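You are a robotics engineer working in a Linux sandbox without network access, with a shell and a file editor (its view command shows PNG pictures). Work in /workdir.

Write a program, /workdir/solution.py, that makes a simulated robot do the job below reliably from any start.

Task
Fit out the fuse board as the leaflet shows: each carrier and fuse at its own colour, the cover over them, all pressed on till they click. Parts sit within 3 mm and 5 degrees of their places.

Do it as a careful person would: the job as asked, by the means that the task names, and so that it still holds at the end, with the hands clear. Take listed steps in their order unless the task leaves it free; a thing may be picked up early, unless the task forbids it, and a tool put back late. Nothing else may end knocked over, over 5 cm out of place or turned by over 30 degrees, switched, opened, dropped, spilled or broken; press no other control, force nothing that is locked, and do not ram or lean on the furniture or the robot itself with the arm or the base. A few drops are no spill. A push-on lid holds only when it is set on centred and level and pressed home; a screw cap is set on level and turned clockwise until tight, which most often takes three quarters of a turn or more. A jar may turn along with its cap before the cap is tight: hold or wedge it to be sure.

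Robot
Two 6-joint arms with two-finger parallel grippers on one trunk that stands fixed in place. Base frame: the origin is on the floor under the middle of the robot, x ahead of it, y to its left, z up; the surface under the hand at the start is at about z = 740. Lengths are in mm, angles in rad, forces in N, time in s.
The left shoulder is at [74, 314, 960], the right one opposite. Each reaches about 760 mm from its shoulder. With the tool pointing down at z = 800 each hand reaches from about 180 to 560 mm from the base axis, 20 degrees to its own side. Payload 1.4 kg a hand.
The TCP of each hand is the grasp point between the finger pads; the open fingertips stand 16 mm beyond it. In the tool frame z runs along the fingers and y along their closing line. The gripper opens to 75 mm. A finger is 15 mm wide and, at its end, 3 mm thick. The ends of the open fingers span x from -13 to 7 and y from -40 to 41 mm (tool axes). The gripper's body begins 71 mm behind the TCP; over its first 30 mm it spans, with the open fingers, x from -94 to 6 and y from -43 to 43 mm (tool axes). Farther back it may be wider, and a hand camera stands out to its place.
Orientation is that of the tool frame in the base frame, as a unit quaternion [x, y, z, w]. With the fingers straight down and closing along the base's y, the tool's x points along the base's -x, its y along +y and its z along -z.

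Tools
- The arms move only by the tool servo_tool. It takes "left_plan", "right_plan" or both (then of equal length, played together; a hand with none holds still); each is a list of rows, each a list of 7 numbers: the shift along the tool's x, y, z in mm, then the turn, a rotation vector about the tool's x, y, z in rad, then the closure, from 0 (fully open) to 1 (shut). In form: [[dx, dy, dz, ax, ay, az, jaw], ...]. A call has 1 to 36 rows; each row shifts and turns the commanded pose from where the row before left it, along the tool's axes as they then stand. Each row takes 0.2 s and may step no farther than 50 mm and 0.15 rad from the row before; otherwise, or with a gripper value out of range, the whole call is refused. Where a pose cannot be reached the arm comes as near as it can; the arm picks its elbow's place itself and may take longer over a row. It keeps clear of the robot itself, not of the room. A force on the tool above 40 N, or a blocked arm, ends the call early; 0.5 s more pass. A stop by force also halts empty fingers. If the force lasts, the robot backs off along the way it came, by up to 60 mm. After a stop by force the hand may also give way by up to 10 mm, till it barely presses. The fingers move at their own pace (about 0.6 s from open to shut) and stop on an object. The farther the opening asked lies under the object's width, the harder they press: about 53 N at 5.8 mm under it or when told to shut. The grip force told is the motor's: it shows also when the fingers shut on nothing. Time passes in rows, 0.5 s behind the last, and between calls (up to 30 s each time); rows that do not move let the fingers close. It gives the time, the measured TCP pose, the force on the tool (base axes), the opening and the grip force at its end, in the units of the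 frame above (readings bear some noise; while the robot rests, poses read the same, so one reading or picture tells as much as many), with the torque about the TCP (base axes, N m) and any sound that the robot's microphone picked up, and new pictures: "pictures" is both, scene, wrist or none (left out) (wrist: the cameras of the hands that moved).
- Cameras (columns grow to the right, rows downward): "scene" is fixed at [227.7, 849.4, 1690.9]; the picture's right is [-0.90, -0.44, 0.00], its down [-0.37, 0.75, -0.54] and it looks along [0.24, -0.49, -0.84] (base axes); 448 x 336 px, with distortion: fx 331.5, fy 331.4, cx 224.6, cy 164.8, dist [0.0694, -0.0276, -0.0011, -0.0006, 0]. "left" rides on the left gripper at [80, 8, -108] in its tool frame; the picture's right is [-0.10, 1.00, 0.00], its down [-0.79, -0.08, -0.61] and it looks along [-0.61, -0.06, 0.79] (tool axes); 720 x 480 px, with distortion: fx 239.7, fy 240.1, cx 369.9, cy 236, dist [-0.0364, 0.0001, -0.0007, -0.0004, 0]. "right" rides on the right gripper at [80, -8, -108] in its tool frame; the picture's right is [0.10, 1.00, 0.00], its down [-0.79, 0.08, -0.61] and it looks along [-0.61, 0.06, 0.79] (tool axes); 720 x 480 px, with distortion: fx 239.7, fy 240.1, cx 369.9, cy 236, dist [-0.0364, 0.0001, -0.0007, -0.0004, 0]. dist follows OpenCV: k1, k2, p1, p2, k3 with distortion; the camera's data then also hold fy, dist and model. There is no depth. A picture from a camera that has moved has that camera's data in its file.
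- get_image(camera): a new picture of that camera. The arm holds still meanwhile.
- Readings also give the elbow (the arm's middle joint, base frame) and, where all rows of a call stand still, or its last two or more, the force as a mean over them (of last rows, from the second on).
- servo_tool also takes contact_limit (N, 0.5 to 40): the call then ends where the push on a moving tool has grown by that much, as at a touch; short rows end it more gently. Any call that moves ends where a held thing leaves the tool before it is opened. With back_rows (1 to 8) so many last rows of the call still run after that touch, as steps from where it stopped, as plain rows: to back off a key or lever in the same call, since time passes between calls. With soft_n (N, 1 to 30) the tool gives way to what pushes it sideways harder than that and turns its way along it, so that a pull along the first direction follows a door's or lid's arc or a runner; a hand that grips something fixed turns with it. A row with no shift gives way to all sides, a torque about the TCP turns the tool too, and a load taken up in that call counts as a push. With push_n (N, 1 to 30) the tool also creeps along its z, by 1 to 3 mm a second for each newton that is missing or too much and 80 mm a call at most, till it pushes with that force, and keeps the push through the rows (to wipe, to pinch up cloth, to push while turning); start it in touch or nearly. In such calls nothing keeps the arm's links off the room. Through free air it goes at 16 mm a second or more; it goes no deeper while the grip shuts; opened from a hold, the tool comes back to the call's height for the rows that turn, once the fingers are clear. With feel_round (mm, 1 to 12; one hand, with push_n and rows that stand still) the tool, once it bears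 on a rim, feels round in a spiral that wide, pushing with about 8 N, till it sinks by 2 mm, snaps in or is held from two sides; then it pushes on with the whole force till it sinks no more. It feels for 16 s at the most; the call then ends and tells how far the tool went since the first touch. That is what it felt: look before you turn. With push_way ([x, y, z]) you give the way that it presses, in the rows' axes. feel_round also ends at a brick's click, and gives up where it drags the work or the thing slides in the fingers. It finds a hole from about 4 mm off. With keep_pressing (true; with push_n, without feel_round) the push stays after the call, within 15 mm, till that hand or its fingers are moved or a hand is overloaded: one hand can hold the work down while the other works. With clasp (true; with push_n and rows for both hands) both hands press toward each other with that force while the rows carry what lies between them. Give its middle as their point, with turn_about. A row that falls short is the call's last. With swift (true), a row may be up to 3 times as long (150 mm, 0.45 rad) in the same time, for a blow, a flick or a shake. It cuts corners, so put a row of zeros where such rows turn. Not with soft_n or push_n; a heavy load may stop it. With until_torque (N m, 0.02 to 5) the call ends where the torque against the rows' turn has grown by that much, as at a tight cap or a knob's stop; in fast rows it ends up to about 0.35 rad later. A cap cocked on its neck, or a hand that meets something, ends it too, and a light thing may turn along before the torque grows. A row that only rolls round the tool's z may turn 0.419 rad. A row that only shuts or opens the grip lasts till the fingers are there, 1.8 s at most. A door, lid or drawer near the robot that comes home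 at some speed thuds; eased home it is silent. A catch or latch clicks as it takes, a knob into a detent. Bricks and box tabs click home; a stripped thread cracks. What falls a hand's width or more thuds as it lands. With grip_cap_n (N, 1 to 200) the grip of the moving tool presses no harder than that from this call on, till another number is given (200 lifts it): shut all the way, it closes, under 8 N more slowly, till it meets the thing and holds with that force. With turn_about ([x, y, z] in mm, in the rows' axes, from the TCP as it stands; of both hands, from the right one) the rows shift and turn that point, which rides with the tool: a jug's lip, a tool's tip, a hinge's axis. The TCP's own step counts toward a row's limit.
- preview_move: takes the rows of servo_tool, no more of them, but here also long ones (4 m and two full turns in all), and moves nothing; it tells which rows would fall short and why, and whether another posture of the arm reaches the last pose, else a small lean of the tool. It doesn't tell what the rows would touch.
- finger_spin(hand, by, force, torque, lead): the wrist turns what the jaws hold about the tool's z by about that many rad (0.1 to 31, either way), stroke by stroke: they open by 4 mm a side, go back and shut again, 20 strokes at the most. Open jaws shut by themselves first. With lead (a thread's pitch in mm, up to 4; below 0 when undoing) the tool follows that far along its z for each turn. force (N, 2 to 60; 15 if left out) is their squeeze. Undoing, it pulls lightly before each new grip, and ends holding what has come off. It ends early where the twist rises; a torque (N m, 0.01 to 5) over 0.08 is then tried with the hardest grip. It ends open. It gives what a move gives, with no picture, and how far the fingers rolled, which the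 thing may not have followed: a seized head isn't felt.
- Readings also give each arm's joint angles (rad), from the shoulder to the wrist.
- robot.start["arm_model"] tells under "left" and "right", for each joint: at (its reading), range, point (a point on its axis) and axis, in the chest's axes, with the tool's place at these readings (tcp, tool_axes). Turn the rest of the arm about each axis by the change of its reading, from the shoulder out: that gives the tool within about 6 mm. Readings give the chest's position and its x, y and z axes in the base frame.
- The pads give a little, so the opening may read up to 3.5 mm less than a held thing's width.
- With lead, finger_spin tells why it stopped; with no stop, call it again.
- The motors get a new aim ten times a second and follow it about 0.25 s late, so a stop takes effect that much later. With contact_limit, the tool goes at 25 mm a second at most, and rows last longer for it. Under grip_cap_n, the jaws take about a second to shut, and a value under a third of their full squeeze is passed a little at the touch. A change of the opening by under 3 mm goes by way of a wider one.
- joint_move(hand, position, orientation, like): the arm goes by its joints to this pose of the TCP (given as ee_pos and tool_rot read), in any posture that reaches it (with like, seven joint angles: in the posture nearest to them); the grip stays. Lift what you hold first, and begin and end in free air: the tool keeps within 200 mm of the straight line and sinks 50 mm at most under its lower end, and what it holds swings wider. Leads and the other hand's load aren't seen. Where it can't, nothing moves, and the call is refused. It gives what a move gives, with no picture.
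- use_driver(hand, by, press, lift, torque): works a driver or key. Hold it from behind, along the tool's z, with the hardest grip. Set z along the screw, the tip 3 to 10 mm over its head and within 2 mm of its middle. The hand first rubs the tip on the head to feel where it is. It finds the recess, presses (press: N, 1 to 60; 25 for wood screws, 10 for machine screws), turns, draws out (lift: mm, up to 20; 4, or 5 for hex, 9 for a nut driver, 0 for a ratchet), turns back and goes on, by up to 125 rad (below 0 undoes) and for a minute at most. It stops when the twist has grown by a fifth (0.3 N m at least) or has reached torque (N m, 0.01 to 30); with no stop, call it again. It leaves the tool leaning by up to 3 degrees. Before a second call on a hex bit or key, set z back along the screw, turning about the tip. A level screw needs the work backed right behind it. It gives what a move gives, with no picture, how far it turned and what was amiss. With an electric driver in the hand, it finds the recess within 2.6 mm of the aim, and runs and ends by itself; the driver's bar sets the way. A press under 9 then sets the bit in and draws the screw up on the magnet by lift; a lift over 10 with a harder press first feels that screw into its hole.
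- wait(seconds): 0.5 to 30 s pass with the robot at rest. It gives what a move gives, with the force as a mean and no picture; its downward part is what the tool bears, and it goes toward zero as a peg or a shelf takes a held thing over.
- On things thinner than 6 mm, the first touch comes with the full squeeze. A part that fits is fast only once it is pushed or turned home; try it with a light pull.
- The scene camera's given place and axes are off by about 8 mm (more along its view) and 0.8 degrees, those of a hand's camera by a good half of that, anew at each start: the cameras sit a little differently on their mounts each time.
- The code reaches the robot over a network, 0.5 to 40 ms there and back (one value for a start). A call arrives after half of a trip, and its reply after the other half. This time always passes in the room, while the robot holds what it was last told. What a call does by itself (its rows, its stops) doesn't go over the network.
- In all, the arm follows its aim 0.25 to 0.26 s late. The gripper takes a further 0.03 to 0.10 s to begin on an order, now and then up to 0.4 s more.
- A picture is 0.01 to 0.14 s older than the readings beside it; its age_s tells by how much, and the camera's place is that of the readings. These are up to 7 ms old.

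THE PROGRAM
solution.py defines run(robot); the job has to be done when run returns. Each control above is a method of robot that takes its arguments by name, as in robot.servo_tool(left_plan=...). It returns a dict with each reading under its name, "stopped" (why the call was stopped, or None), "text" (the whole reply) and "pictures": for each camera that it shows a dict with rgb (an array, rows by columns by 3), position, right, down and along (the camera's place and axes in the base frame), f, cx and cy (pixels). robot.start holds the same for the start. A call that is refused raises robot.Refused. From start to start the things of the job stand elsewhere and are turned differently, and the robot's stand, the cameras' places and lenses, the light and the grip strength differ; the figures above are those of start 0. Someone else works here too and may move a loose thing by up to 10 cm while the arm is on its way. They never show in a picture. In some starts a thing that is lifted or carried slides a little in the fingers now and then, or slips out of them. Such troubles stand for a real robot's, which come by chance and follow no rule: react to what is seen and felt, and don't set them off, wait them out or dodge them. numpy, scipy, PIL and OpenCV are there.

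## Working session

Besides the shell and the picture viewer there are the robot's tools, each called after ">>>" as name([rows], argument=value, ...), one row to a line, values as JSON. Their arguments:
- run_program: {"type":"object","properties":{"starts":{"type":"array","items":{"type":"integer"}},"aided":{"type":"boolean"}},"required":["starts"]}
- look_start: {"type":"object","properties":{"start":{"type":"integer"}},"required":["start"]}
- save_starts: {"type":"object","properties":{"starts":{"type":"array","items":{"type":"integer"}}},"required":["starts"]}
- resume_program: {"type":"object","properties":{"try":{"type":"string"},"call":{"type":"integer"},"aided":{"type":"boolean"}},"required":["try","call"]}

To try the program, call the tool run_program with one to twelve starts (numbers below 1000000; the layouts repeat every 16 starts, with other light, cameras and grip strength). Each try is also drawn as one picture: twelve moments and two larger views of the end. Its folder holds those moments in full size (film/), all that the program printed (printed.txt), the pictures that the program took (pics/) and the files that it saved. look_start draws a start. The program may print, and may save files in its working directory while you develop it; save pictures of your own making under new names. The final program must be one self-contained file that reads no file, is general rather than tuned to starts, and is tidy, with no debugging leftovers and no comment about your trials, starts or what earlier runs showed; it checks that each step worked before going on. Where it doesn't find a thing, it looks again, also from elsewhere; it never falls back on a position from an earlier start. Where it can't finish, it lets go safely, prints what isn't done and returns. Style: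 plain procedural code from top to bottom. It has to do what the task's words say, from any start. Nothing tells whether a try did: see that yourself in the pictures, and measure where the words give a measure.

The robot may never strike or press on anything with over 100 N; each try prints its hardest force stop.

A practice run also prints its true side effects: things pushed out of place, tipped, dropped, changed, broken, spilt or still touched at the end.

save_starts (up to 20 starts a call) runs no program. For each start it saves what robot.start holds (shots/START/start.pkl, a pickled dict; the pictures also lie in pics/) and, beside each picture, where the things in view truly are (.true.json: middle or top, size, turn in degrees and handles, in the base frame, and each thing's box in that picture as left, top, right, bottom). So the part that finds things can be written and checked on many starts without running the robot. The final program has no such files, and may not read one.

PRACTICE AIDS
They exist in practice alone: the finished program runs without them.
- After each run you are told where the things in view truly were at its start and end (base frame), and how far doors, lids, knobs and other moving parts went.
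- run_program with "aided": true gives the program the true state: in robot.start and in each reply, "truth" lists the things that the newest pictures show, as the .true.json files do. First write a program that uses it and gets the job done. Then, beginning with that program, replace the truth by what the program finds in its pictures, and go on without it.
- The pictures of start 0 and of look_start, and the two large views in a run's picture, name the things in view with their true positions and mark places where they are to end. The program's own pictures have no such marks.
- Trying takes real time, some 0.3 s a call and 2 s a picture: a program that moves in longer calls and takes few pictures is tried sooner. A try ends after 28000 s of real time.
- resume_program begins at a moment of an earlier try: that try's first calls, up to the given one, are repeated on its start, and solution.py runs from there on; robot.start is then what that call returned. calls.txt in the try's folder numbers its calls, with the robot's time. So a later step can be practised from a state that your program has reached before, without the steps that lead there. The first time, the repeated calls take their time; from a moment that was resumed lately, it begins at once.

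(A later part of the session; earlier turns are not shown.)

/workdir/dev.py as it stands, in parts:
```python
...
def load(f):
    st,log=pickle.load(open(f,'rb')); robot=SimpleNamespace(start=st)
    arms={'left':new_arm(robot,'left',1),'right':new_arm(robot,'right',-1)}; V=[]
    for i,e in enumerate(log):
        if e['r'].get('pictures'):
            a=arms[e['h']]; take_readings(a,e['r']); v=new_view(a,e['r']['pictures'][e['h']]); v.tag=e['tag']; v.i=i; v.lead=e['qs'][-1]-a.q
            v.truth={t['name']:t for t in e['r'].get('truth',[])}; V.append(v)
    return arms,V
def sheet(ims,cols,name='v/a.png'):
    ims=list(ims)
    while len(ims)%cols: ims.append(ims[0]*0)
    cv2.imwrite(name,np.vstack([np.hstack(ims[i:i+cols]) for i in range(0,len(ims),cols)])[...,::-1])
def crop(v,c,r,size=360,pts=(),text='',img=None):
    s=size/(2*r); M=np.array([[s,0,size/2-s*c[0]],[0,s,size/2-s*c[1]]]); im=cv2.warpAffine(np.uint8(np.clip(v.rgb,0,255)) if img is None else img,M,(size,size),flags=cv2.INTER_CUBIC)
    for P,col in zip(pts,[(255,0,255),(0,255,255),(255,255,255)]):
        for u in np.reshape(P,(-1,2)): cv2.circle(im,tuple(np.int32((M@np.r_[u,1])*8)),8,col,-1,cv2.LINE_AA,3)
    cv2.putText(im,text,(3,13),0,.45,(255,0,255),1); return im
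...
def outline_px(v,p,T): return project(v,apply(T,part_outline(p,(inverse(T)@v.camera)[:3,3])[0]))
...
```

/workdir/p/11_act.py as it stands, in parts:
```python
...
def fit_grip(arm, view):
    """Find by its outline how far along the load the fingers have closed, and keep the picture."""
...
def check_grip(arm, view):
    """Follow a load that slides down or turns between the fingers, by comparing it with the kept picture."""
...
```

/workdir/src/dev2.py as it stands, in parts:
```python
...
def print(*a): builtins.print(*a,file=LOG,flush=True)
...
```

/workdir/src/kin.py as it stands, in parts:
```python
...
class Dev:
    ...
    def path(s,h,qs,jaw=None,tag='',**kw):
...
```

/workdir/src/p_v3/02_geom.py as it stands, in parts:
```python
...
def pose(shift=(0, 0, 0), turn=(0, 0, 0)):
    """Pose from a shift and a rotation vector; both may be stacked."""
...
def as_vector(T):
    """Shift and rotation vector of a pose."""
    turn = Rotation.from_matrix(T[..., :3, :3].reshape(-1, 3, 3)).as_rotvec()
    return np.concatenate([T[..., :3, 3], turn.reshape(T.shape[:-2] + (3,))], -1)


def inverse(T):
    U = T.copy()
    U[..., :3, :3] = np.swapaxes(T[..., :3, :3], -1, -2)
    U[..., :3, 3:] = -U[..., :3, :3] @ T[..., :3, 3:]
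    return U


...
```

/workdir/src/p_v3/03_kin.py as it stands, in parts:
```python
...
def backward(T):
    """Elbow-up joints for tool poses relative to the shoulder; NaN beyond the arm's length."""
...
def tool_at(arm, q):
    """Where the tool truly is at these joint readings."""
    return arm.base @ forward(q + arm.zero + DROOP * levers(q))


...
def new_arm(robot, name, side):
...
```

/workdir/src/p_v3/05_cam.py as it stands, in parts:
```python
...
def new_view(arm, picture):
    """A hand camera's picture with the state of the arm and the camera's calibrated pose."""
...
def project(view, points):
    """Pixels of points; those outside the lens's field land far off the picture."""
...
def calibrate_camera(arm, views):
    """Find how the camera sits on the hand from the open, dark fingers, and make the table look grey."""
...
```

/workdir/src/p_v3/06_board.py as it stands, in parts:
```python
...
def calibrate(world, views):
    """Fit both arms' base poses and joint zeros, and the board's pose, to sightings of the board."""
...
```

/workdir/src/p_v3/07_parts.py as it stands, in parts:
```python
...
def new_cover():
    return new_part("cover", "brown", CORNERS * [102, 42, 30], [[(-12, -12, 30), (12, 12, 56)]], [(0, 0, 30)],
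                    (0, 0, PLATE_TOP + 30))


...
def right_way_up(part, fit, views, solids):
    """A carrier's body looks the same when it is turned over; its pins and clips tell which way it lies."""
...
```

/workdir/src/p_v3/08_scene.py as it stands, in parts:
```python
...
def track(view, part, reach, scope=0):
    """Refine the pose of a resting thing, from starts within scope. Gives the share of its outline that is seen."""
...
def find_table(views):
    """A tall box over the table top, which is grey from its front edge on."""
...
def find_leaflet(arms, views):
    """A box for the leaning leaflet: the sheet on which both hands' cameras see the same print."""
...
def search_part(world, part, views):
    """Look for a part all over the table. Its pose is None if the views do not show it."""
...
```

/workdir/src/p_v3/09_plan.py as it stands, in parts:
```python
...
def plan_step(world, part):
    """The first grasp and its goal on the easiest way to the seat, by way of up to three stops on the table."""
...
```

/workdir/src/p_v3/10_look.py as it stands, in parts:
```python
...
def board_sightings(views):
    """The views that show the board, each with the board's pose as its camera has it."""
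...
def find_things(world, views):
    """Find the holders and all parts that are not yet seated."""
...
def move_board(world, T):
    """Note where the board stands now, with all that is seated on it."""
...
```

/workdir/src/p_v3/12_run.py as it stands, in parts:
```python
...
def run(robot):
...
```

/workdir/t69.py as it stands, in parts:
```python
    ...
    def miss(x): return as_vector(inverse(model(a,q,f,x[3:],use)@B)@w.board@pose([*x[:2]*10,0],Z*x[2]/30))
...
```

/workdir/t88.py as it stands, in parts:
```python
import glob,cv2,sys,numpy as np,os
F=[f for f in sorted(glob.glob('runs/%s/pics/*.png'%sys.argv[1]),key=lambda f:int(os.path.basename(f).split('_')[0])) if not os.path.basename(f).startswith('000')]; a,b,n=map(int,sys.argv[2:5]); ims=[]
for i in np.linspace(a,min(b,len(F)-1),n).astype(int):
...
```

>>> run_program(starts=[212,213,214,215,216,217,218,219,220,221,222,227])

```text
start 212: the program ran to its end; ended at 1004 s after 452 calls; force stops 0; side effects: none; picture: runs/066_start212/film.png
truly, at the start (base frame, mm): slate fuse board middle [505.0, 171.0, 758.0], turned -2.0 degrees; green fuse carrier middle [598.0, 352.0, 769.0], turned -105.0 degrees; green fuse middle [370.0, -125.0, 747.0], turned 125.0 degrees; yellow fuse carrier middle [400.0, 480.0, 761.0], turned 126.0 degrees; yellow fuse middle [503.0, -183.0, 757.0], turned -76.0 degrees; red fuse carrier middle [437.0, 293.0, 761.0], turned 42.0 degrees; red fuse middle [347.0, 39.0, 747.0], turned 14.0 degrees; blue fuse carrier middle [614.0, 410.0, 769.0], turned -105.0 degrees; blue fuse middle [492.0, -137.0, 757.0], turned -76.0 degrees; clear fuse cover middle [640.0, -73.0, 783.0], turned -93.0 degrees; fuse holder middle [486.0, -114.0, 747.0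], turned -76.0 degrees; carrier holder middle [606.0, 381.0, 751.0], turned -105.0 degrees
truly, at the end (base frame, mm): slate fuse board middle [505.0, 171.0, 758.0], turned -2.0 degrees; green fuse carrier middle [425.0, 184.0, 784.0], turned 178.0 degrees; green fuse middle [425.0, 184.0, 804.0], turned 178.0 degrees; yellow fuse carrier middle [478.0, 182.0, 784.0], turned -2.0 degrees; yellow fuse middle [478.0, 181.0, 804.0], turned 178.0 degrees; red fuse carrier middle [532.0, 180.0, 784.0], turned -2.0 degrees; red fuse middle [532.0, 180.0, 804.0], turned 178.0 degrees; blue fuse carrier middle [586.0, 177.0, 784.0], turned -2.0 degrees; blue fuse middle [586.0, 177.0, 804.0], turned 178.0 degrees; clear fuse cover middle [505.0, 181.0, 802.0], turned -2.0 degrees

start 213: the program ran to its end; ended at 1267 s after 622 calls; force stops 0; side effects: none; picture: runs/066_start213/film.png
truly, at the start (base frame, mm): slate fuse board middle [552.0, 182.0, 758.0], turned -42.0 degrees; green fuse carrier middle [513.0, 481.0, 769.0], turned -78.0 degrees; green fuse middle [429.0, -100.0, 747.0], turned 179.0 degrees; yellow fuse carrier middle [442.0, 642.0, 753.0], turned 132.0 degrees; yellow fuse middle [382.0, -246.0, 747.0], turned -47.0 degrees; red fuse carrier middle [571.0, 352.0, 761.0], turned -104.0 degrees; red fuse middle [464.0, 4.0, 747.0], turned 94.0 degrees; blue fuse carrier middle [501.0, 540.0, 769.0], turned -78.0 degrees; blue fuse middle [501.0, -161.0, 757.0], turned -97.0 degrees; clear fuse cover middle [692.0, -147.0, 783.0], turned 145.0 degrees; carrier holder middle [507.0, 510.0, 751.0], turned -78.0 degrees
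truly, at the end (base frame, mm): slate fuse board middle [552.0, 182.0, 758.0], turned -42.0 degrees; green fuse carrier middle [497.0, 243.0, 784.0], turned -42.0 degrees; green fuse middle [497.0, 242.0, 804.0], turned -41.0 degrees; yellow fuse carrier middle [538.0, 207.0, 784.0], turned 138.0 degrees; yellow fuse middle [538.0, 207.0, 804.0], turned 138.0 degrees; red fuse carrier middle [578.0, 171.0, 784.0], turned -42.0 degrees; red fuse middle [579.0, 171.0, 804.0], turned 139.0 degrees; blue fuse carrier middle [619.0, 136.0, 784.0], turned 138.0 degrees; blue fuse middle [619.0, 135.0, 804.0], turned 138.0 degrees; clear fuse cover middle [558.0, 189.0, 802.0], turned -42.0 degrees

start 214: the program ran to its end; ended at 1242 s after 596 calls; force stops 0; side effects: none; picture: runs/066_start214/film.png
truly, at the start (base frame, mm): slate fuse board middle [560.0, 96.0, 758.0], turned 88.0 degrees; green fuse carrier middle [394.0, 404.0, 769.0], turned -113.0 degrees; green fuse middle [426.0, -107.0, 757.0], turned -86.0 degrees; yellow fuse carrier middle [432.0, 607.0, 761.0], turned 142.0 degrees; yellow fuse middle [490.0, -281.0, 747.0], turned 61.0 degrees; red fuse carrier middle [370.0, 349.0, 769.0], turned -113.0 degrees; red fuse middle [325.0, -1.0, 747.0], turned -31.0 degrees; blue fuse carrier middle [417.0, 459.0, 769.0], turned -113.0 degrees; blue fuse middle [346.0, -240.0, 747.0], turned 166.0 degrees; clear fuse cover middle [653.0, -175.0, 783.0], turned 33.0 degrees; carrier holder middle [405.0, 432.0, 751.0], turned -113.0 degrees; fuse holder middle [428.0, -132.0, 747.0], turned -86.0 degrees
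truly, at the end (base frame, mm): slate fuse board middle [560.0, 96.0, 758.0], turned 88.0 degrees; green fuse carrier middle [546.0, 15.0, 784.0], turned -92.0 degrees; green fuse middle [547.0, 15.0, 804.0], turned -92.0 degrees; yellow fuse carrier middle [549.0, 69.0, 784.0], turned 88.0 degrees; yellow fuse middle [549.0, 69.0, 804.0], turned -92.0 degrees; red fuse carrier middle [551.0, 123.0, 784.0], turned -92.0 degrees; red fuse middle [550.0, 123.0, 804.0], turned 88.0 degrees; blue fuse carrier middle [553.0, 177.0, 784.0], turned -92.0 degrees; blue fuse middle [553.0, 177.0, 804.0], turned -92.0 degrees; clear fuse cover middle [550.0, 96.0, 802.0], turned 88.0 degrees; carrier holder middle [405.0, 432.0, 751.0], turned -113.0 degrees; fuse holder middle [428.0, -131.0, 747.0], turned -85.0 degrees
green carrier: it did not click home; looking again

start 215: the program ran to its end; ended at 1443 s after 686 calls; force stops 1, the hardest at 40 N; side effects: none; picture: runs/066_start215/film.png
truly, at the start (base frame, mm): slate fuse board middle [513.0, 183.0, 758.0], turned -66.0 degrees; green fuse carrier middle [572.0, 447.0, 769.0], turned -126.0 degrees; green fuse middle [465.0, -55.0, 757.0], turned -90.0 degrees; yellow fuse carrier middle [570.0, 673.0, 761.0], turned 83.0 degrees; yellow fuse middle [492.0, -240.0, 747.0], turned 170.0 degrees; red fuse carrier middle [537.0, 399.0, 769.0], turned -126.0 degrees; red fuse middle [358.0, 49.0, 747.0], turned 112.0 degrees; blue fuse carrier middle [608.0, 496.0, 769.0], turned -126.0 degrees; blue fuse middle [465.0, -103.0, 757.0], turned -90.0 degrees; clear fuse cover middle [651.0, -110.0, 783.0], turned -6.0 degrees; carrier holder middle [590.0, 471.0, 751.0],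 turned -126.0 degrees
truly, at the end (base frame, mm): slate fuse board middle [513.0, 183.0, 758.0], turned -66.0 degrees; green fuse carrier middle [488.0, 261.0, 784.0], turned -66.0 degrees; green fuse middle [489.0, 261.0, 804.0], turned -66.0 degrees; yellow fuse carrier middle [510.0, 211.0, 784.0], turned 114.0 degrees; yellow fuse middle [510.0, 211.0, 804.0], turned -66.0 degrees; red fuse carrier middle [533.0, 162.0, 784.0], turned -66.0 degrees; red fuse middle [533.0, 162.0, 804.0], turned 114.0 degrees; blue fuse carrier middle [555.0, 113.0, 784.0], turned 114.0 degrees; blue fuse middle [554.0, 113.0, 804.0], turned 114.0 degrees; clear fuse cover middle [522.0, 187.0, 802.0], turned 114.0 degrees
cover: the fingers did not close on it squarely; looking again

start 216: the program ran to its end; ended at 978 s after 506 calls; force stops 0; side effects: none; picture: runs/066_start216/film.png
truly, at the start (base frame, mm): slate fuse board middle [477.0, 240.0, 758.0], turned -116.0 degrees; green fuse carrier middle [377.0, 486.0, 769.0], turned -97.0 degrees; green fuse middle [365.0, -5.0, 757.0], turned -90.0 degrees; yellow fuse carrier middle [515.0, 559.0, 761.0], turned -76.0 degrees; yellow fuse middle [262.0, -114.0, 747.0], turned 53.0 degrees; red fuse carrier middle [370.0, 426.0, 769.0], turned -97.0 degrees; red fuse middle [270.0, 145.0, 747.0], turned -102.0 degrees; blue fuse carrier middle [385.0, 545.0, 769.0], turned -97.0 degrees; blue fuse middle [275.0, 61.0, 747.0], turned 45.0 degrees; clear fuse cover middle [510.0, -34.0, 783.0], turned -72.0 degrees; fuse holder middle [365.0, -30.0, 747.0], turned -90.0 degrees; carrier holder middle [381.0, 516.0, 751.0], turned -97.0 degrees
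truly, at the end (base frame, mm): slate fuse board middle [477.0, 240.0, 758.0], turned -116.0 degrees; green fuse carrier middle [521.0, 309.0, 784.0], turned -116.0 degrees; green fuse middle [520.0, 309.0, 804.0], turned -116.0 degrees; yellow fuse carrier middle [497.0, 260.0, 784.0], turned -116.0 degrees; yellow fuse middle [498.0, 260.0, 804.0], turned 64.0 degrees; red fuse carrier middle [474.0, 212.0, 784.0], turned -116.0 degrees; red fuse middle [474.0, 212.0, 804.0], turned -116.0 degrees; blue fuse carrier middle [450.0, 163.0, 784.0], turned -116.0 degrees; blue fuse middle [451.0, 163.0, 805.0], turned 64.0 degrees; clear fuse cover middle [486.0, 236.0, 802.0], turned 64.0 degrees; carrier holder middle [381.0, 516.0, 751.0], turned -97.0 degrees
cover: it slipped out of the fingers; looking again

start 217: the program ran to its end; ended at 1013 s after 485 calls; force stops 0; side effects: none; picture: runs/066_start217/film.png
truly, at the start (base frame, mm): slate fuse board middle [391.0, 194.0, 758.0], turned 46.0 degrees; green fuse carrier middle [493.0, 464.0, 769.0], turned -107.0 degrees; green fuse middle [258.0, -54.0, 747.0], turned -79.0 degrees; yellow fuse carrier middle [444.0, 599.0, 753.0], turned -176.0 degrees; yellow fuse middle [269.0, -222.0, 747.0], turned 98.0 degrees; red fuse carrier middle [476.0, 406.0, 769.0], turned -107.0 degrees; red fuse middle [240.0, 2.0, 747.0], turned 175.0 degrees; blue fuse carrier middle [510.0, 521.0, 769.0], turned -107.0 degrees; blue fuse middle [267.0, -157.0, 747.0], turned -149.0 degrees; clear fuse cover middle [467.0, -133.0, 783.0], turned -90.0 degrees; fuse holder middle [365.0, -80.0, 747.0], turned -90.0 degrees; carrier holder middle [501.0, 493.0, 751.0], turned -107.0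 degrees
truly, at the end (base frame, mm): slate fuse board middle [391.0, 194.0, 758.0], turned 46.0 degrees; green fuse carrier middle [327.0, 143.0, 784.0], turned -134.0 degrees; green fuse middle [327.0, 144.0, 804.0], turned 46.0 degrees; yellow fuse carrier middle [365.0, 182.0, 784.0], turned -134.0 degrees; yellow fuse middle [365.0, 182.0, 804.0], turned -134.0 degrees; red fuse carrier middle [403.0, 221.0, 784.0], turned -134.0 degrees; red fuse middle [403.0, 221.0, 805.0], turned -138.0 degrees; blue fuse carrier middle [440.0, 260.0, 784.0], turned -134.0 degrees; blue fuse middle [440.0, 260.0, 804.0], turned -134.0 degrees; clear fuse cover middle [384.0, 201.0, 802.0], turned -134.0 degrees
red fuse: it is no longer where it was; looking again

start 218: the program ran to its end; ended at 2112 s after 929 calls; force stops 0; side effects: none; picture: runs/066_start218/film.png
truly, at the start (base frame, mm): slate fuse board middle [516.0, 269.0, 758.0], turned -6.0 degrees; green fuse carrier middle [430.0, 493.0, 761.0], turned 2.0 degrees; green fuse middle [437.0, 72.0, 747.0], turned 119.0 degrees; yellow fuse carrier middle [644.0, 755.0, 761.0], turned 63.0 degrees; yellow fuse middle [504.0, -124.0, 747.0], turned 130.0 degrees; red fuse carrier middle [499.0, 474.0, 761.0], turned 86.0 degrees; red fuse middle [436.0, 128.0, 747.0], turned -57.0 degrees; blue fuse carrier middle [637.0, 533.0, 769.0], turned -70.0 degrees; blue fuse middle [420.0, -52.0, 747.0], turned 102.0 degrees; clear fuse cover middle [673.0, 51.0, 783.0], turned 80.0 degrees; fuse holder middle [515.0, 20.0, 747.0], turned -90.0 degrees
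truly, at the end (base frame, mm): slate fuse board middle [516.0, 269.0, 758.0], turned -6.0 degrees; green fuse carrier middle [436.0, 286.0, 784.0], turned 174.0 degrees; green fuse middle [436.0, 285.0, 805.0], turned 174.0 degrees; yellow fuse carrier middle [490.0, 281.0, 784.0], turned 174.0 degrees; yellow fuse middle [490.0, 282.0, 804.0], turned -6.0 degrees; red fuse carrier middle [544.0, 275.0, 784.0], turned 174.0 degrees; red fuse middle [544.0, 275.0, 804.0], turned -6.0 degrees; blue fuse carrier middle [598.0, 270.0, 784.0], turned 174.0 degrees; blue fuse middle [598.0, 270.0, 804.0], turned 174.0 degrees; clear fuse cover middle [517.0, 278.0, 802.0], turned -6.0 degrees
yellow carrier: the fingers did not close on it squarely; looking again
green carrier: it sits askew between the fingers; looking again
green carrier: it is not to be seen; looking again
green carrier: it is not to be seen; looking again
green carrier: it is not to be seen; looking again
green carrier: it is not to be seen; looking again
green carrier: it is not to be seen; looking again
green carrier: it is not to be seen; looking again
green carrier: it is not to be seen; looking again

start 219: the program ran to its end; ended at 1397 s after 663 calls; force stops 0; side effects: none; picture: runs/066_start219/film.png
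truly, at the start (base frame, mm): slate fuse board middle [499.0, 252.0, 758.0], turned -95.0 degrees; green fuse carrier middle [489.0, 518.0, 769.0], turned -112.0 degrees; green fuse middle [554.0, -7.0, 747.0], turned -132.0 degrees; yellow fuse carrier middle [576.0, 674.0, 753.0], turned -113.0 degrees; yellow fuse middle [371.0, -77.0, 747.0], turned 71.0 degrees; red fuse carrier middle [466.0, 463.0, 769.0], turned -112.0 degrees; red fuse middle [360.0, 125.0, 747.0], turned -10.0 degrees; blue fuse carrier middle [511.0, 574.0, 769.0], turned -112.0 degrees; blue fuse middle [400.0, 8.0, 747.0], turned -30.0 degrees; clear fuse cover middle [725.0, -5.0, 783.0], turned -98.0 degrees; carrier holder middle [500.0, 546.0, 751.0], turned -112.0 degrees; fuse holder middle [465.0, -30.0, 747.0], turned -90.0 degrees
truly, at the end (base frame, mm): slate fuse board middle [499.0, 252.0, 758.0], turned -95.0 degrees; green fuse carrier middle [515.0, 332.0, 784.0], turned -95.0 degrees; green fuse middle [514.0, 332.0, 804.0], turned -95.0 degrees; yellow fuse carrier middle [510.0, 279.0, 784.0], turned -95.0 degrees; yellow fuse middle [510.0, 279.0, 804.0], turned 85.0 degrees; red fuse carrier middle [505.0, 225.0, 784.0], turned -95.0 degrees; red fuse middle [504.0, 225.0, 804.0], turned 85.0 degrees; blue fuse carrier middle [500.0, 171.0, 784.0], turned -95.0 degrees; blue fuse middle [499.0, 171.0, 804.0], turned 85.0 degrees; clear fuse cover middle [508.0, 252.0, 802.0], turned -95.0 degrees
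green carrier: it slipped out of the fingers; looking again

start 220: the program ran to its end; ended at 959 s after 445 calls; force stops 0; side effects: none; picture: runs/066_start220/film.png
truly, at the start (base frame, mm): slate fuse board middle [519.0, 161.0, 758.0], turned 91.0 degrees; green fuse carrier middle [466.0, 396.0, 769.0], turned -94.0 degrees; green fuse middle [458.0, -140.0, 757.0], turned -101.0 degrees; yellow fuse carrier middle [492.0, 616.0, 761.0], turned 78.0 degrees; yellow fuse middle [353.0, -215.0, 747.0], turned -115.0 degrees; red fuse carrier middle [462.0, 336.0, 769.0], turned -94.0 degrees; red fuse middle [332.0, 46.0, 747.0], turned 73.0 degrees; blue fuse carrier middle [471.0, 455.0, 769.0], turned -94.0 degrees; blue fuse middle [448.0, -187.0, 757.0], turned -101.0 degrees; clear fuse cover middle [628.0, -102.0, 783.0], turned 76.0 degrees; fuse holder middle [453.0, -165.0, 747.0], turned -101.0 degrees; carrier holder middle [469.0, 425.0, 751.0], turned -94.0 degrees
truly, at the end (base frame, mm): slate fuse board middle [519.0, 161.0, 758.0], turned 91.0 degrees; green fuse carrier middle [511.0, 80.0, 784.0], turned -89.0 degrees; green fuse middle [510.0, 80.0, 804.0], turned 91.0 degrees; yellow fuse carrier middle [510.0, 134.0, 784.0], turned 91.0 degrees; yellow fuse middle [509.0, 134.0, 804.0], turned 91.0 degrees; red fuse carrier middle [509.0, 188.0, 784.0], turned -89.0 degrees; red fuse middle [508.0, 188.0, 804.0], turned 91.0 degrees; blue fuse carrier middle [508.0, 242.0, 784.0], turned -89.0 degrees; blue fuse middle [508.0, 242.0, 804.0], turned 91.0 degrees; clear fuse cover middle [510.0, 161.0, 802.0], turned 91.0 degrees; carrier holder middle [469.0, 425.0, 751.0], turned -94.0 degrees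; fuse holder middle [453.0, -164.0, 747.0], turned -101.0 degrees

start 221: the program ran to its end; ended at 1518 s after 763 calls; force stops 1, the hardest at 40 N; side effects: none; picture: runs/066_start221/film.png
truly, at the start (base frame, mm): slate fuse board middle [570.0, 157.0, 758.0], turned -169.0 degrees; green fuse carrier middle [477.0, 407.0, 769.0], turned -86.0 degrees; green fuse middle [517.0, -53.0, 757.0], turned -89.0 degrees; yellow fuse carrier middle [619.0, 630.0, 761.0], turned 159.0 degrees; yellow fuse middle [422.0, -109.0, 747.0], turned -123.0 degrees; red fuse carrier middle [481.0, 347.0, 769.0], turned -86.0 degrees; red fuse middle [432.0, 14.0, 747.0], turned -178.0 degrees; blue fuse carrier middle [429.0, 459.0, 768.0], turned 103.0 degrees; blue fuse middle [517.0, -101.0, 757.0], turned -89.0 degrees; clear fuse cover middle [662.0, -169.0, 783.0], turned 66.0 degrees; fuse holder middle [517.0, -78.0, 747.0], turned -89.0 degrees; carrier holder middle [475.0, 437.0, 751.0], turned -86.0 degrees
truly, at the end (base frame, mm): slate fuse board middle [570.0, 157.0, 758.0], turned -169.0 degrees; green fuse carrier middle [652.0, 164.0, 784.0], turned -169.0 degrees; green fuse middle [651.0, 165.0, 804.0], turned 11.0 degrees; yellow fuse carrier middle [599.0, 154.0, 784.0], turned 11.0 degrees; yellow fuse middle [599.0, 153.0, 804.0], turned -169.0 degrees; red fuse carrier middle [546.0, 142.0, 784.0], turned -169.0 degrees; red fuse middle [546.0, 141.0, 804.0], turned -169.0 degrees; blue fuse carrier middle [493.0, 132.0, 784.0], turned 11.0 degrees; blue fuse middle [493.0, 132.0, 804.0], turned 11.0 degrees; clear fuse cover middle [572.0, 148.0, 802.0], turned -168.0 degrees; carrier holder middle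 [475.0, 437.0, 751.0], turned -86.0 degrees
cover: it has slid nearly out of the fingers; looking again
cover: a pose is out of reach; looking again
cover: the fingers did not close on it squarely; looking again

start 222: the program ran to its end; ended at 1126 s after 572 calls; force stops 0; side effects: none; picture: runs/066_start222/film.png
truly, at the start (base frame, mm): slate fuse board middle [497.0, 134.0, 758.0], turned 106.0 degrees; green fuse carrier middle [568.0, 426.0, 769.0], turned -85.0 degrees; green fuse middle [427.0, -110.0, 757.0], turned -81.0 degrees; yellow fuse carrier middle [505.0, 625.0, 761.0], turned 64.0 degrees; yellow fuse middle [516.0, -341.0, 747.0], turned 151.0 degrees; red fuse carrier middle [574.0, 366.0, 769.0], turned -85.0 degrees; red fuse middle [420.0, -62.0, 757.0], turned -81.0 degrees; blue fuse carrier middle [343.0, 476.0, 761.0], turned -124.0 degrees; blue fuse middle [305.0, -112.0, 747.0], turned -76.0 degrees; clear fuse cover middle [574.0, -157.0, 783.0], turned -71.0 degrees; fuse holder middle [431.0, -134.0, 747.0], turned -81.0 degrees; carrier holder middle [566.0, 456.0, 751.0], turned -85.0 degrees
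truly, at the end (base frame, mm): slate fuse board middle [497.0, 134.0, 758.0], turned 106.0 degrees; green fuse carrier middle [511.0, 53.0, 784.0], turned -74.0 degrees; green fuse middle [511.0, 53.0, 804.0], turned 106.0 degrees; yellow fuse carrier middle [495.0, 105.0, 784.0], turned 106.0 degrees; yellow fuse middle [496.0, 105.0, 804.0], turned -74.0 degrees; red fuse carrier middle [480.0, 157.0, 784.0], turned -74.0 degrees; red fuse middle [480.0, 157.0, 804.0], turned -74.0 degrees; blue fuse carrier middle [465.0, 209.0, 784.0], turned -74.0 degrees; blue fuse middle [465.0, 209.0, 804.0], turned -74.0 degrees; clear fuse cover middle [488.0, 131.0, 802.0], turned -74.0 degrees

start 227: the program ran to its end; ended at 1279 s after 613 calls; force stops 0; side effects: none; picture: runs/066_start227/film.png
truly, at the start (base frame, mm): slate fuse board middle [651.0, 199.0, 758.0], turned 106.0 degrees; green fuse carrier middle [454.0, 439.0, 769.0], turned -104.0 degrees; green fuse middle [449.0, 14.0, 747.0], turned -170.0 degrees; yellow fuse carrier middle [748.0, 580.0, 761.0], turned 105.0 degrees; yellow fuse middle [425.0, -143.0, 747.0], turned -16.0 degrees; red fuse carrier middle [440.0, 380.0, 769.0], turned -104.0 degrees; red fuse middle [444.0, 100.0, 747.0], turned -78.0 degrees; blue fuse carrier middle [666.0, 383.0, 761.0], turned 70.0 degrees; blue fuse middle [515.0, -103.0, 757.0], turned -90.0 degrees; clear fuse cover middle [685.0, -175.0, 783.0], turned 28.0 degrees; fuse holder middle [515.0, -80.0, 747.0], turned -90.0 degrees; carrier holder middle [462.0, 468.0, 751.0], turned -104.0 degrees
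truly, at the end (base frame, mm): slate fuse board middle [651.0, 199.0, 758.0], turned 106.0 degrees; green fuse carrier middle [665.0, 118.0, 784.0], turned -74.0 degrees; green fuse middle [664.0, 118.0, 804.0], turned -74.0 degrees; yellow fuse carrier middle [649.0, 170.0, 784.0], turned -74.0 degrees; yellow fuse middle [650.0, 170.0, 804.0], turned 107.0 degrees; red fuse carrier middle [634.0, 222.0, 784.0], turned -74.0 degrees; red fuse middle [635.0, 222.0, 805.0], turned -73.0 degrees; blue fuse carrier middle [619.0, 274.0, 784.0], turned 106.0 degrees; blue fuse middle [619.0, 274.0, 804.0], turned -69.0 degrees; clear fuse cover middle [642.0, 196.0, 802.0], turned 106.0 degrees; carrier holder middle [462.0, 468.0, 751.0], turned -104.0 degrees
blue fuse: it is no longer where it was; looking again
```

```bash
cd /workdir; cat runs/066_start218/printed.txt | uniq -c; ls runs/066_start218 runs/066_start218/film; grep -n joint_move runs/066_start215/calls.txt runs/066_start221/calls.txt | tr '\n' ';'; ls runs/066_start218/pics/*right.png | xargs -n1 basename | cut -d_ -f1 | tr '\n' ' '
```

```text
      1 yellow carrier: the fingers did not close on it squarely; looking again
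      1 green carrier: it sits askew between the fingers; looking again
      7 green carrier: it is not to be seen; looking again
runs/066_start218:
calls.txt
film
film.png
pics
printed.txt
solution.py

runs/066_start218/film:
00_0s.png
01_59s.png
02_128s.png
03_189s.png
04_295s.png
05_473s.png
06_737s.png
07_987s.png
08_1233s.png
09_1443s.png
10_1777s.png
11_2112s.png
runs/066_start215/calls.txt:562:562 1160.1 s joint_move;runs/066_start221/calls.txt:136:136 309.5 s joint_move;runs/066_start221/calls.txt:312:312 652.2 s joint_move;runs/066_start221/calls.txt:328:328 670.2 s joint_move;runs/066_start221/calls.txt:440:440 863.6 s joint_move;runs/066_start221/calls.txt:551:551 1079.3 s joint_move;runs/066_start221/calls.txt:647:647 1306.0 s joint_move;runs/066_start221/calls.txt:723:723 1456.5 s joint_move;runs/066_start221/calls.txt:732:732 1466.0 s joint_move;runs/066_start221/calls.txt:741:741 1475.4 s joint_move;runs/066_start221/calls.txt:750:750 1485.9 s joint_move;000 017 020 022 025 028 031 034 247 250 252 461 463 465 482 484 486 504 506 508 509 526 528 530 547 549 551 552 569 571 573 590 592 594 612 614 616 813 815 816 818 820 824 827 836 838 
```

View /workdir/runs/066_start218/film.png

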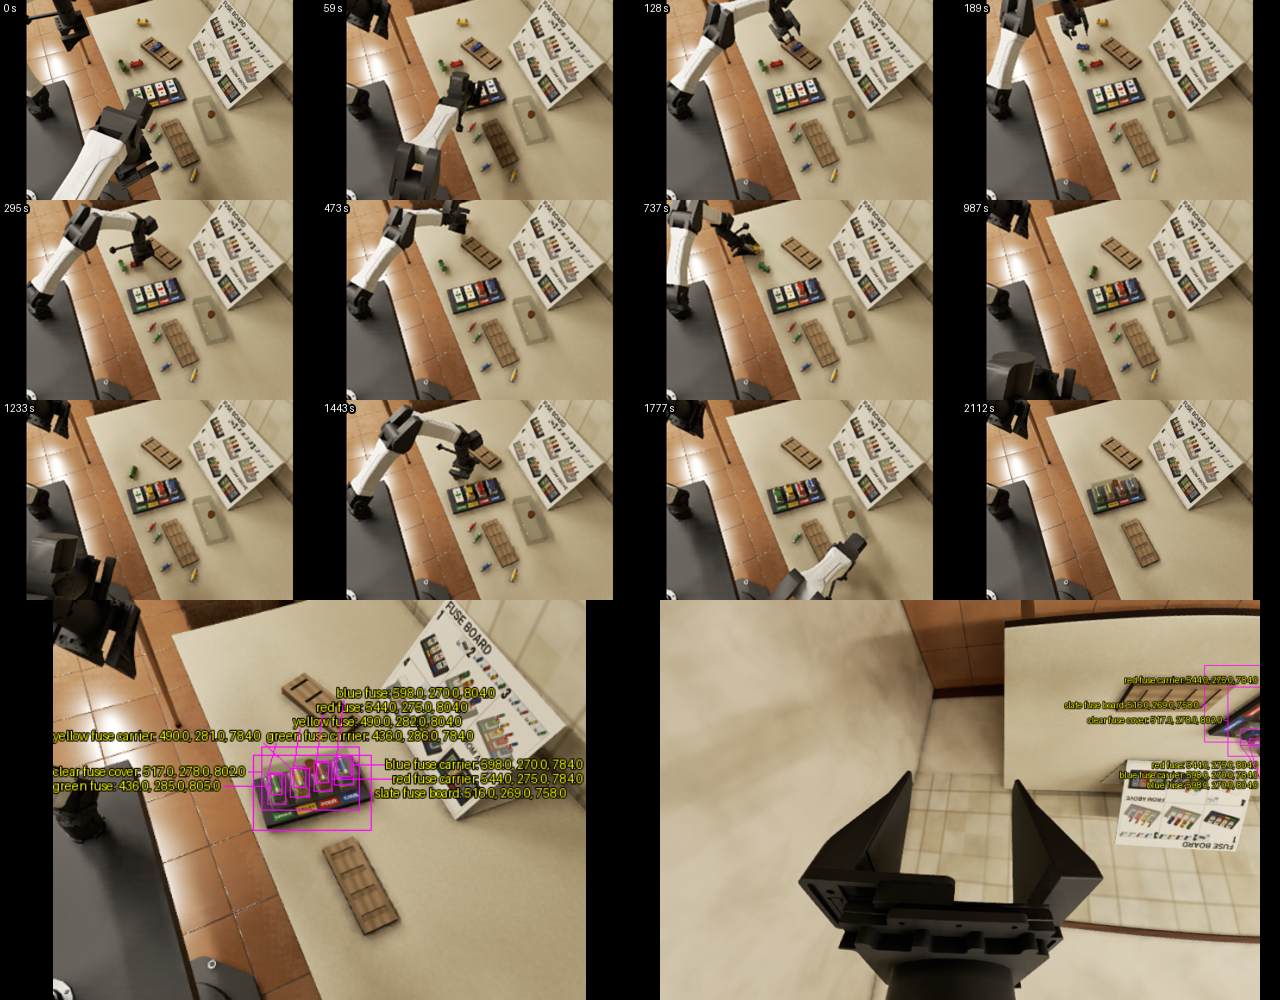

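>>> save_starts(starts=[214,215,218,221])

```text
shots/214: start.pkl, pics/000_scene.true.json, pics/000_right.true.json, pics/000_left.true.json
shots/215: start.pkl, pics/000_scene.true.json, pics/000_right.true.json, pics/000_left.true.json
shots/218: start.pkl, pics/000_scene.true.json, pics/000_right.true.json, pics/000_left.true.json
shots/221: start.pkl, pics/000_scene.true.json, pics/000_right.true.json, pics/000_left.true.json
```

```bash
cd /workdir && cat runs/066_start218/pics/461_right.json | head -c 700; echo; ls runs/066_start218/pics/*left.png | xargs -n1 basename | cut -d_ -f1 | awk '$1<56 || ($1>405 && $1<630)' | tr '\n' ' '
```

```text
{"position": [199.1, -275.1, 1144.1], "right": [0.1052, 0.9926, 0.0619], "down": [0.4696, -0.1044, 0.8767], "along": [0.8765, -0.0632, -0.4771], "f": 239.7, "cx": 369.9, "cy": 236.0, "fy": 240.1, "dist": [-0.0364, 0.0001, -0.0007, -0.0004, 0], "model": "radial", "age_s": 0.019}
000 005 008 010 013 038 041 044 047 051 055 406 408 409 413 415 418 426 428 430 432 439 441 452 454 456 458 473 475 477 479 494 496 497 499 501 517 519 521 523 538 540 542 544 560 562 564 566 581 583 585 587 602 604 605 607 609 619 621 624 626 628 
```

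```bash
cd /workdir && cat > replay.py <<'EOF'
from dev import *
import json
def replay(run):
    "world and a view maker for a run of the final build"
    s=run.split('start')[1]; st=pickle.load(open('shots/%s/start.pkl'%s,'rb')); robot=SimpleNamespace(start=st)
    w=SimpleNamespace(arms=[new_arm(robot,'left',1),new_arm(robot,'right',-1)],parts=[*map(new_carrier,range(4)),*map(new_fuse,range(4)),new_cover()],board=None,leaflet=[],holders=[])
    for a in w.arms: new_view(a,st['pictures'][a.name]); a.mount0=a.mount
    F={int(os.path.basename(f).split('_')[0]):f for f in glob.glob('runs/%s/pics/*.png'%run) if '/000' not in f}
    def view(k):
        f=F[k]; a=w.arms['right' in f]; p=json.load(open(f[:-3]+'json')); p['rgb']=cv2.imread(f)[...,::-1]
        C=pose(np.array(p['position'])-a.shoulder,Rotation.from_matrix(np.c_[p['right'],p['down'],p['along']]).as_rotvec())
        a.q=backward(C@inverse(a.mount0)); a.gap=75; v=new_view(a,p); v.k=k; return v
    K=[k for k in sorted(F) if k+1 not in F]
    views=[view(k) for k in K[:7]]
    for a in w.arms: calibrate_camera(a,[v for v in views if v.arm is a])
    S=list(board_sightings(views))
    for ks in (K[7:11],K[11:15],[]):
        calibrate(w,S); S+=board_sightings([view(k) for k in ks])
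    for v in views: v.camera=tool_at(v.arm,v.q)@v.arm.mount
    w.table,w.leaflet=find_table(views),find_leaflet(w.arms,views); find_things(w,views)
    return w,view,K
EOF
cat > t96.py <<'EOF'
from replay import *
w,view,K=replay('066_start218')
def tell(): print('table',w.table[0][:2,3]-w.table[1][:2],w.table[0][:2,3]+w.table[1][:2],[(h.pose[:3,3].round(),round(h.match,2),round(h.share,2)) for h in w.holders],None if w.parts[0].pose is None else w.parts[0].pose[:3,3])
tell()
for p in w.parts[1:4]: p.seated=True
move_board(w,w.board); ims=[]
for first in (452,473,494,602):
    i=K.index(first); V=[view(k) for k in K[i:i+7]]; w.table=find_table(V); find_things(w,V); tell()
    search_part.fits=[]; search_part(w,w.parts[0],V); print([(f.pose[:3,3].round(),round(f.score,2)) for f in search_part.fits[:2]])
    for v in V[:2]: ims.append(crop(v,project(v,[430,480,20]),60,170,text=str(v.k)))
for k in (413,415,418,426,428,430,432,441): ims.append(crop(view(k),(360,220),130,170,text=str(k)))
sheet(ims,8)
EOF
python3 t96.py
```

```text
table [ 358. -348.] [946. 916.] [(array([515.,  20.,   7.]), np.float32(0.84), np.float64(1.0)), (array([651., 503.,  11.]), np.float32(0.67), np.float64(0.95))] [432.03 492.46  21.  ]
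table [ 358. -348.] [946. 916.] [(array([514.,  20.,   7.]), np.float32(0.86), np.float64(1.0)), (array([652., 505.,  11.]), np.float32(0.67), np.float64(0.97))] None
[(array([440., 415.,  37.]), np.float64(0.27)), (array([462., 434.,  21.]), np.float64(0.13))]
table [ 358. -348.] [946. 916.] [(array([516.,  21.,   7.]), np.float32(0.84), np.float64(1.0)), (array([652., 504.,  11.]), np.float32(0.67), np.float64(0.97))] None
[(array([466., 440.,  14.]), np.float64(0.3)), (array([465., 433.,  21.]), np.float64(0.2))]
table [ 358. -348.] [946. 916.] [(array([515.,  20.,   7.]), np.float32(0.85), np.float64(1.0)), (array([642., 531.,  11.]), np.float32(0.67), np.float64(0.79))] None
[(array([469., 442.,  10.]), np.float64(0.26)), (array([460., 437.,  21.]), np.float64(0.16))]
table [ 358. -348.] [946. 916.] [(array([515.,  21.,   7.]), np.float32(0.85), np.float64(1.0)), (array([651., 505.,  11.]), np.float32(0.66), np.float64(0.97))] None
[(array([469., 442.,  10.]), np.float64(0.33)), (array([466., 433.,  21.]), np.float64(0.22))]
```

View /workdir/v/a.png

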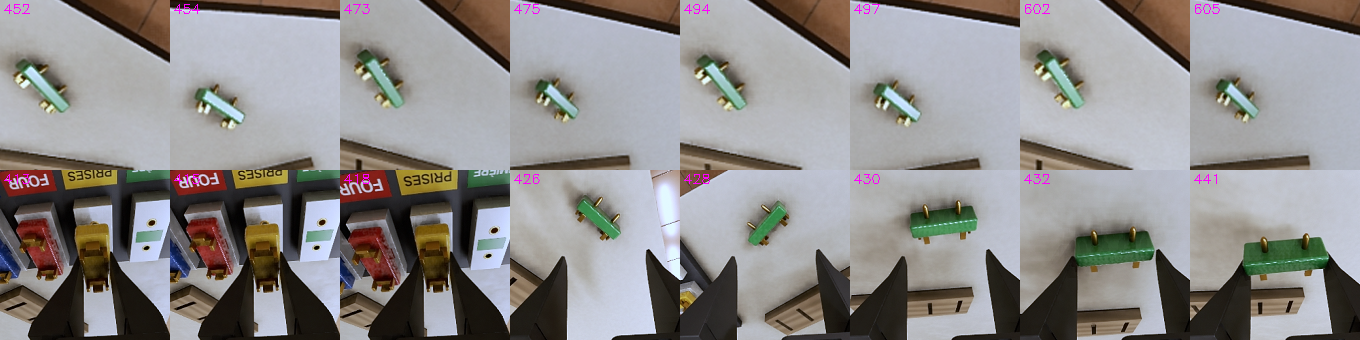

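```bash
cd /workdir && cat > t97.py <<'EOF'
from replay import *
w,view,K=replay('066_start218')
for p in w.parts[1:4]: p.seated=True
move_board(w,w.board); ims=[]; p=w.parts[0]
V=[view(426),view(428)]; search_part(w,p,V); print(p.pose[:3,3],np.degrees(np.arccos(p.pose[2,2])),p.tumbled,search_part.fits[0].score,right_way_up.margin)
for k,args in ((430,[(6,14),(4,0)]),(432,[(5,7)]),(439,[]),(441,[])):
    v=view(k)
    for a in args: track(v,p,*a)
    ims.append(crop(v,(360,220),130,200,[outline_px(v,p,p.pose)] if k<441 else [],text=str(k)))
i=[k for k in K if 262<k<400]
for k in np.array(i)[np.linspace(0,len(i)-1,24).astype(int)]: ims.append(crop(view(k),(360,240),240,200,text=str(k)))
sheet(ims,7)
EOF
python3 t97.py
```

```text
[435.67 486.4   13.  ] 89.50047242657007 False 0.6549048838057223 0.2428492863414834
   track 0.97 [ 0.62 -0.01 -0.39  0.02 -0.29 -0.  ]
   track 0.97 [-0.01  0.    0.02  0.02  0.05 -0.  ]
   track 1.00 [ 0.24 -0.03 -0.55  0.   -0.02 -0.  ]
```

View /workdir/v/a.png

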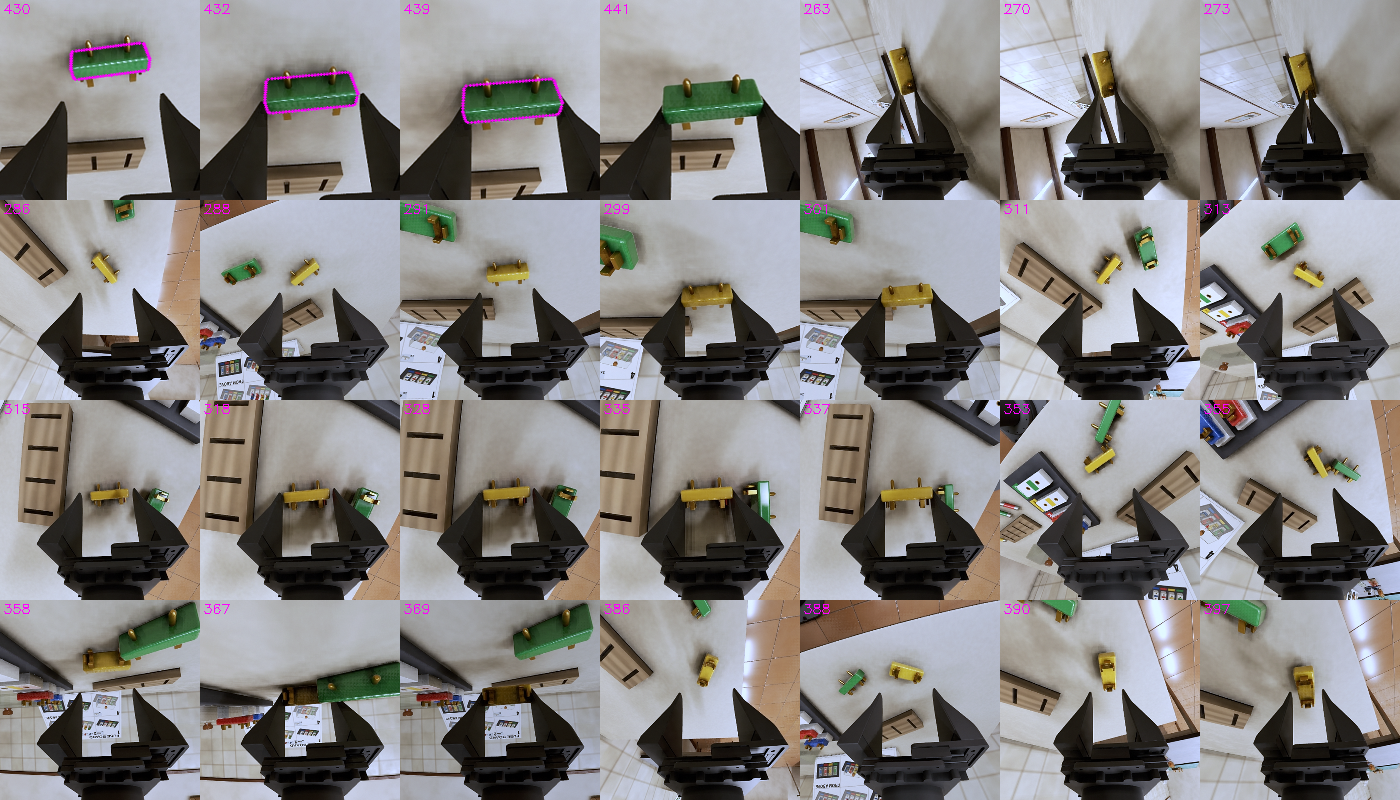

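```bash
cd /workdir && sed -n 428,453p runs/066_start218/calls.txt | awk '{printf "%s:%s ",$1,$2}'; echo; cat > t98.py <<'EOF'
from replay import *
w,view,K=replay('066_start218')
for p in w.parts[1:4]: p.seated=True
move_board(w,w.board); ims=[]; p=w.parts[0]; a=w.arms[0]
V=[view(426),view(428)]; search_part(w,p,V); st=plan_step(w,p); print(st.kind,st.width,np.degrees(np.arcsin(-st.hold[2,0])))
for k,args in ((430,[(6,14),(4,0)]),(432,[(5,7)])):
    v=view(k)
    for x in args: track(v,p,*x)
v=view(439); v.gap=67; miss=as_vector(inverse(p.pose@st.grasp)@tool_at(a,a.q)); print(miss*DEG)
a.load=p; a.grip=inverse(st.hold @ pose(miss[:3] * [1, 0, 1], miss[3:] * Y))
for k in (439,441):
    v=view(k); v.gap=a.gap=a.width=67
    if k==441: check_grip(a,v)
    T=tool_at(a,a.q)@a.grip; fit_grip(a,v); ims.append(crop(v,(370,210),90,450,[outline_px(v,p,T),outline_px(v,p,tool_at(a,a.q)@a.grip)],text=str(k)))
sheet(ims,2)
EOF
python3 t98.py
```

```text
428:952.0 429:952.8 430:958.3 431:960.5 432:961.2 433:964.2 434:964.9 435:967.9 436:968.6 437:987.0 438:988.5 439:990.1 440:993.6 441:998.5 442:1000.9 443:1001.6 444:1005.0 445:1005.7 446:1006.4 447:1009.4 448:1010.1 449:1013.1 450:1013.8 451:1019.2 452:1021.5 453:1022.2 
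relay 68 90.0
   track 0.97 [ 0.62 -0.01 -0.39  0.02 -0.29 -0.  ]
   track 0.97 [-0.01  0.    0.02  0.02  0.05 -0.  ]
   track 1.00 [ 0.24 -0.03 -0.55  0.   -0.02 -0.  ]
[ -4.6   -0.42   1.27  -5.42 -14.59  -4.4 ]
   grip share 1.00 change [ 0.48  0.01  0.59 -0.   -0.01 -0.03]
   grip share 0.98 change [ 0.25  0.    0.07 -0.   -0.   -0.02]
```

View /workdir/v/a.png

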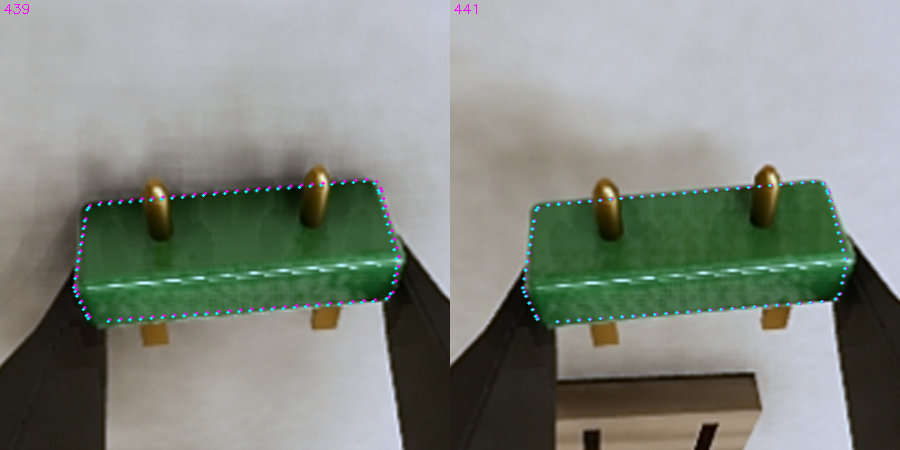

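```bash
cd /workdir && cat > t99.py <<'EOF'
import glob,cv2,sys,numpy as np,os
ims=[]
for arg in sys.argv[2:]:
    r,a,b=arg.split(':'); F={int(os.path.basename(f).split('_')[0]):f for f in glob.glob('runs/%s/pics/*.png'%r)}; K=[k for k in sorted(F) if k+1 not in F]
    for k in K[int(a):int(b)]:
        n=int(sys.argv[1]); im=cv2.resize(cv2.imread(F[k])[0:400,160:560],(n,n),interpolation=cv2.INTER_AREA); cv2.putText(im,r[-3:]+' '+os.path.basename(F[k])[:-7],(3,13),0,.4,(255,0,255),1); ims.append(im)
c=1400//n
while len(ims)%c: ims.append(ims[0]*0)
cv2.imwrite('v/a.png',np.vstack([np.hstack(ims[i:i+c]) for i in range(0,len(ims),c)]))
EOF
python3 t99.py 140 066_start215:-46:-26 066_start221:-68:-28
```

```text
(no output)
```

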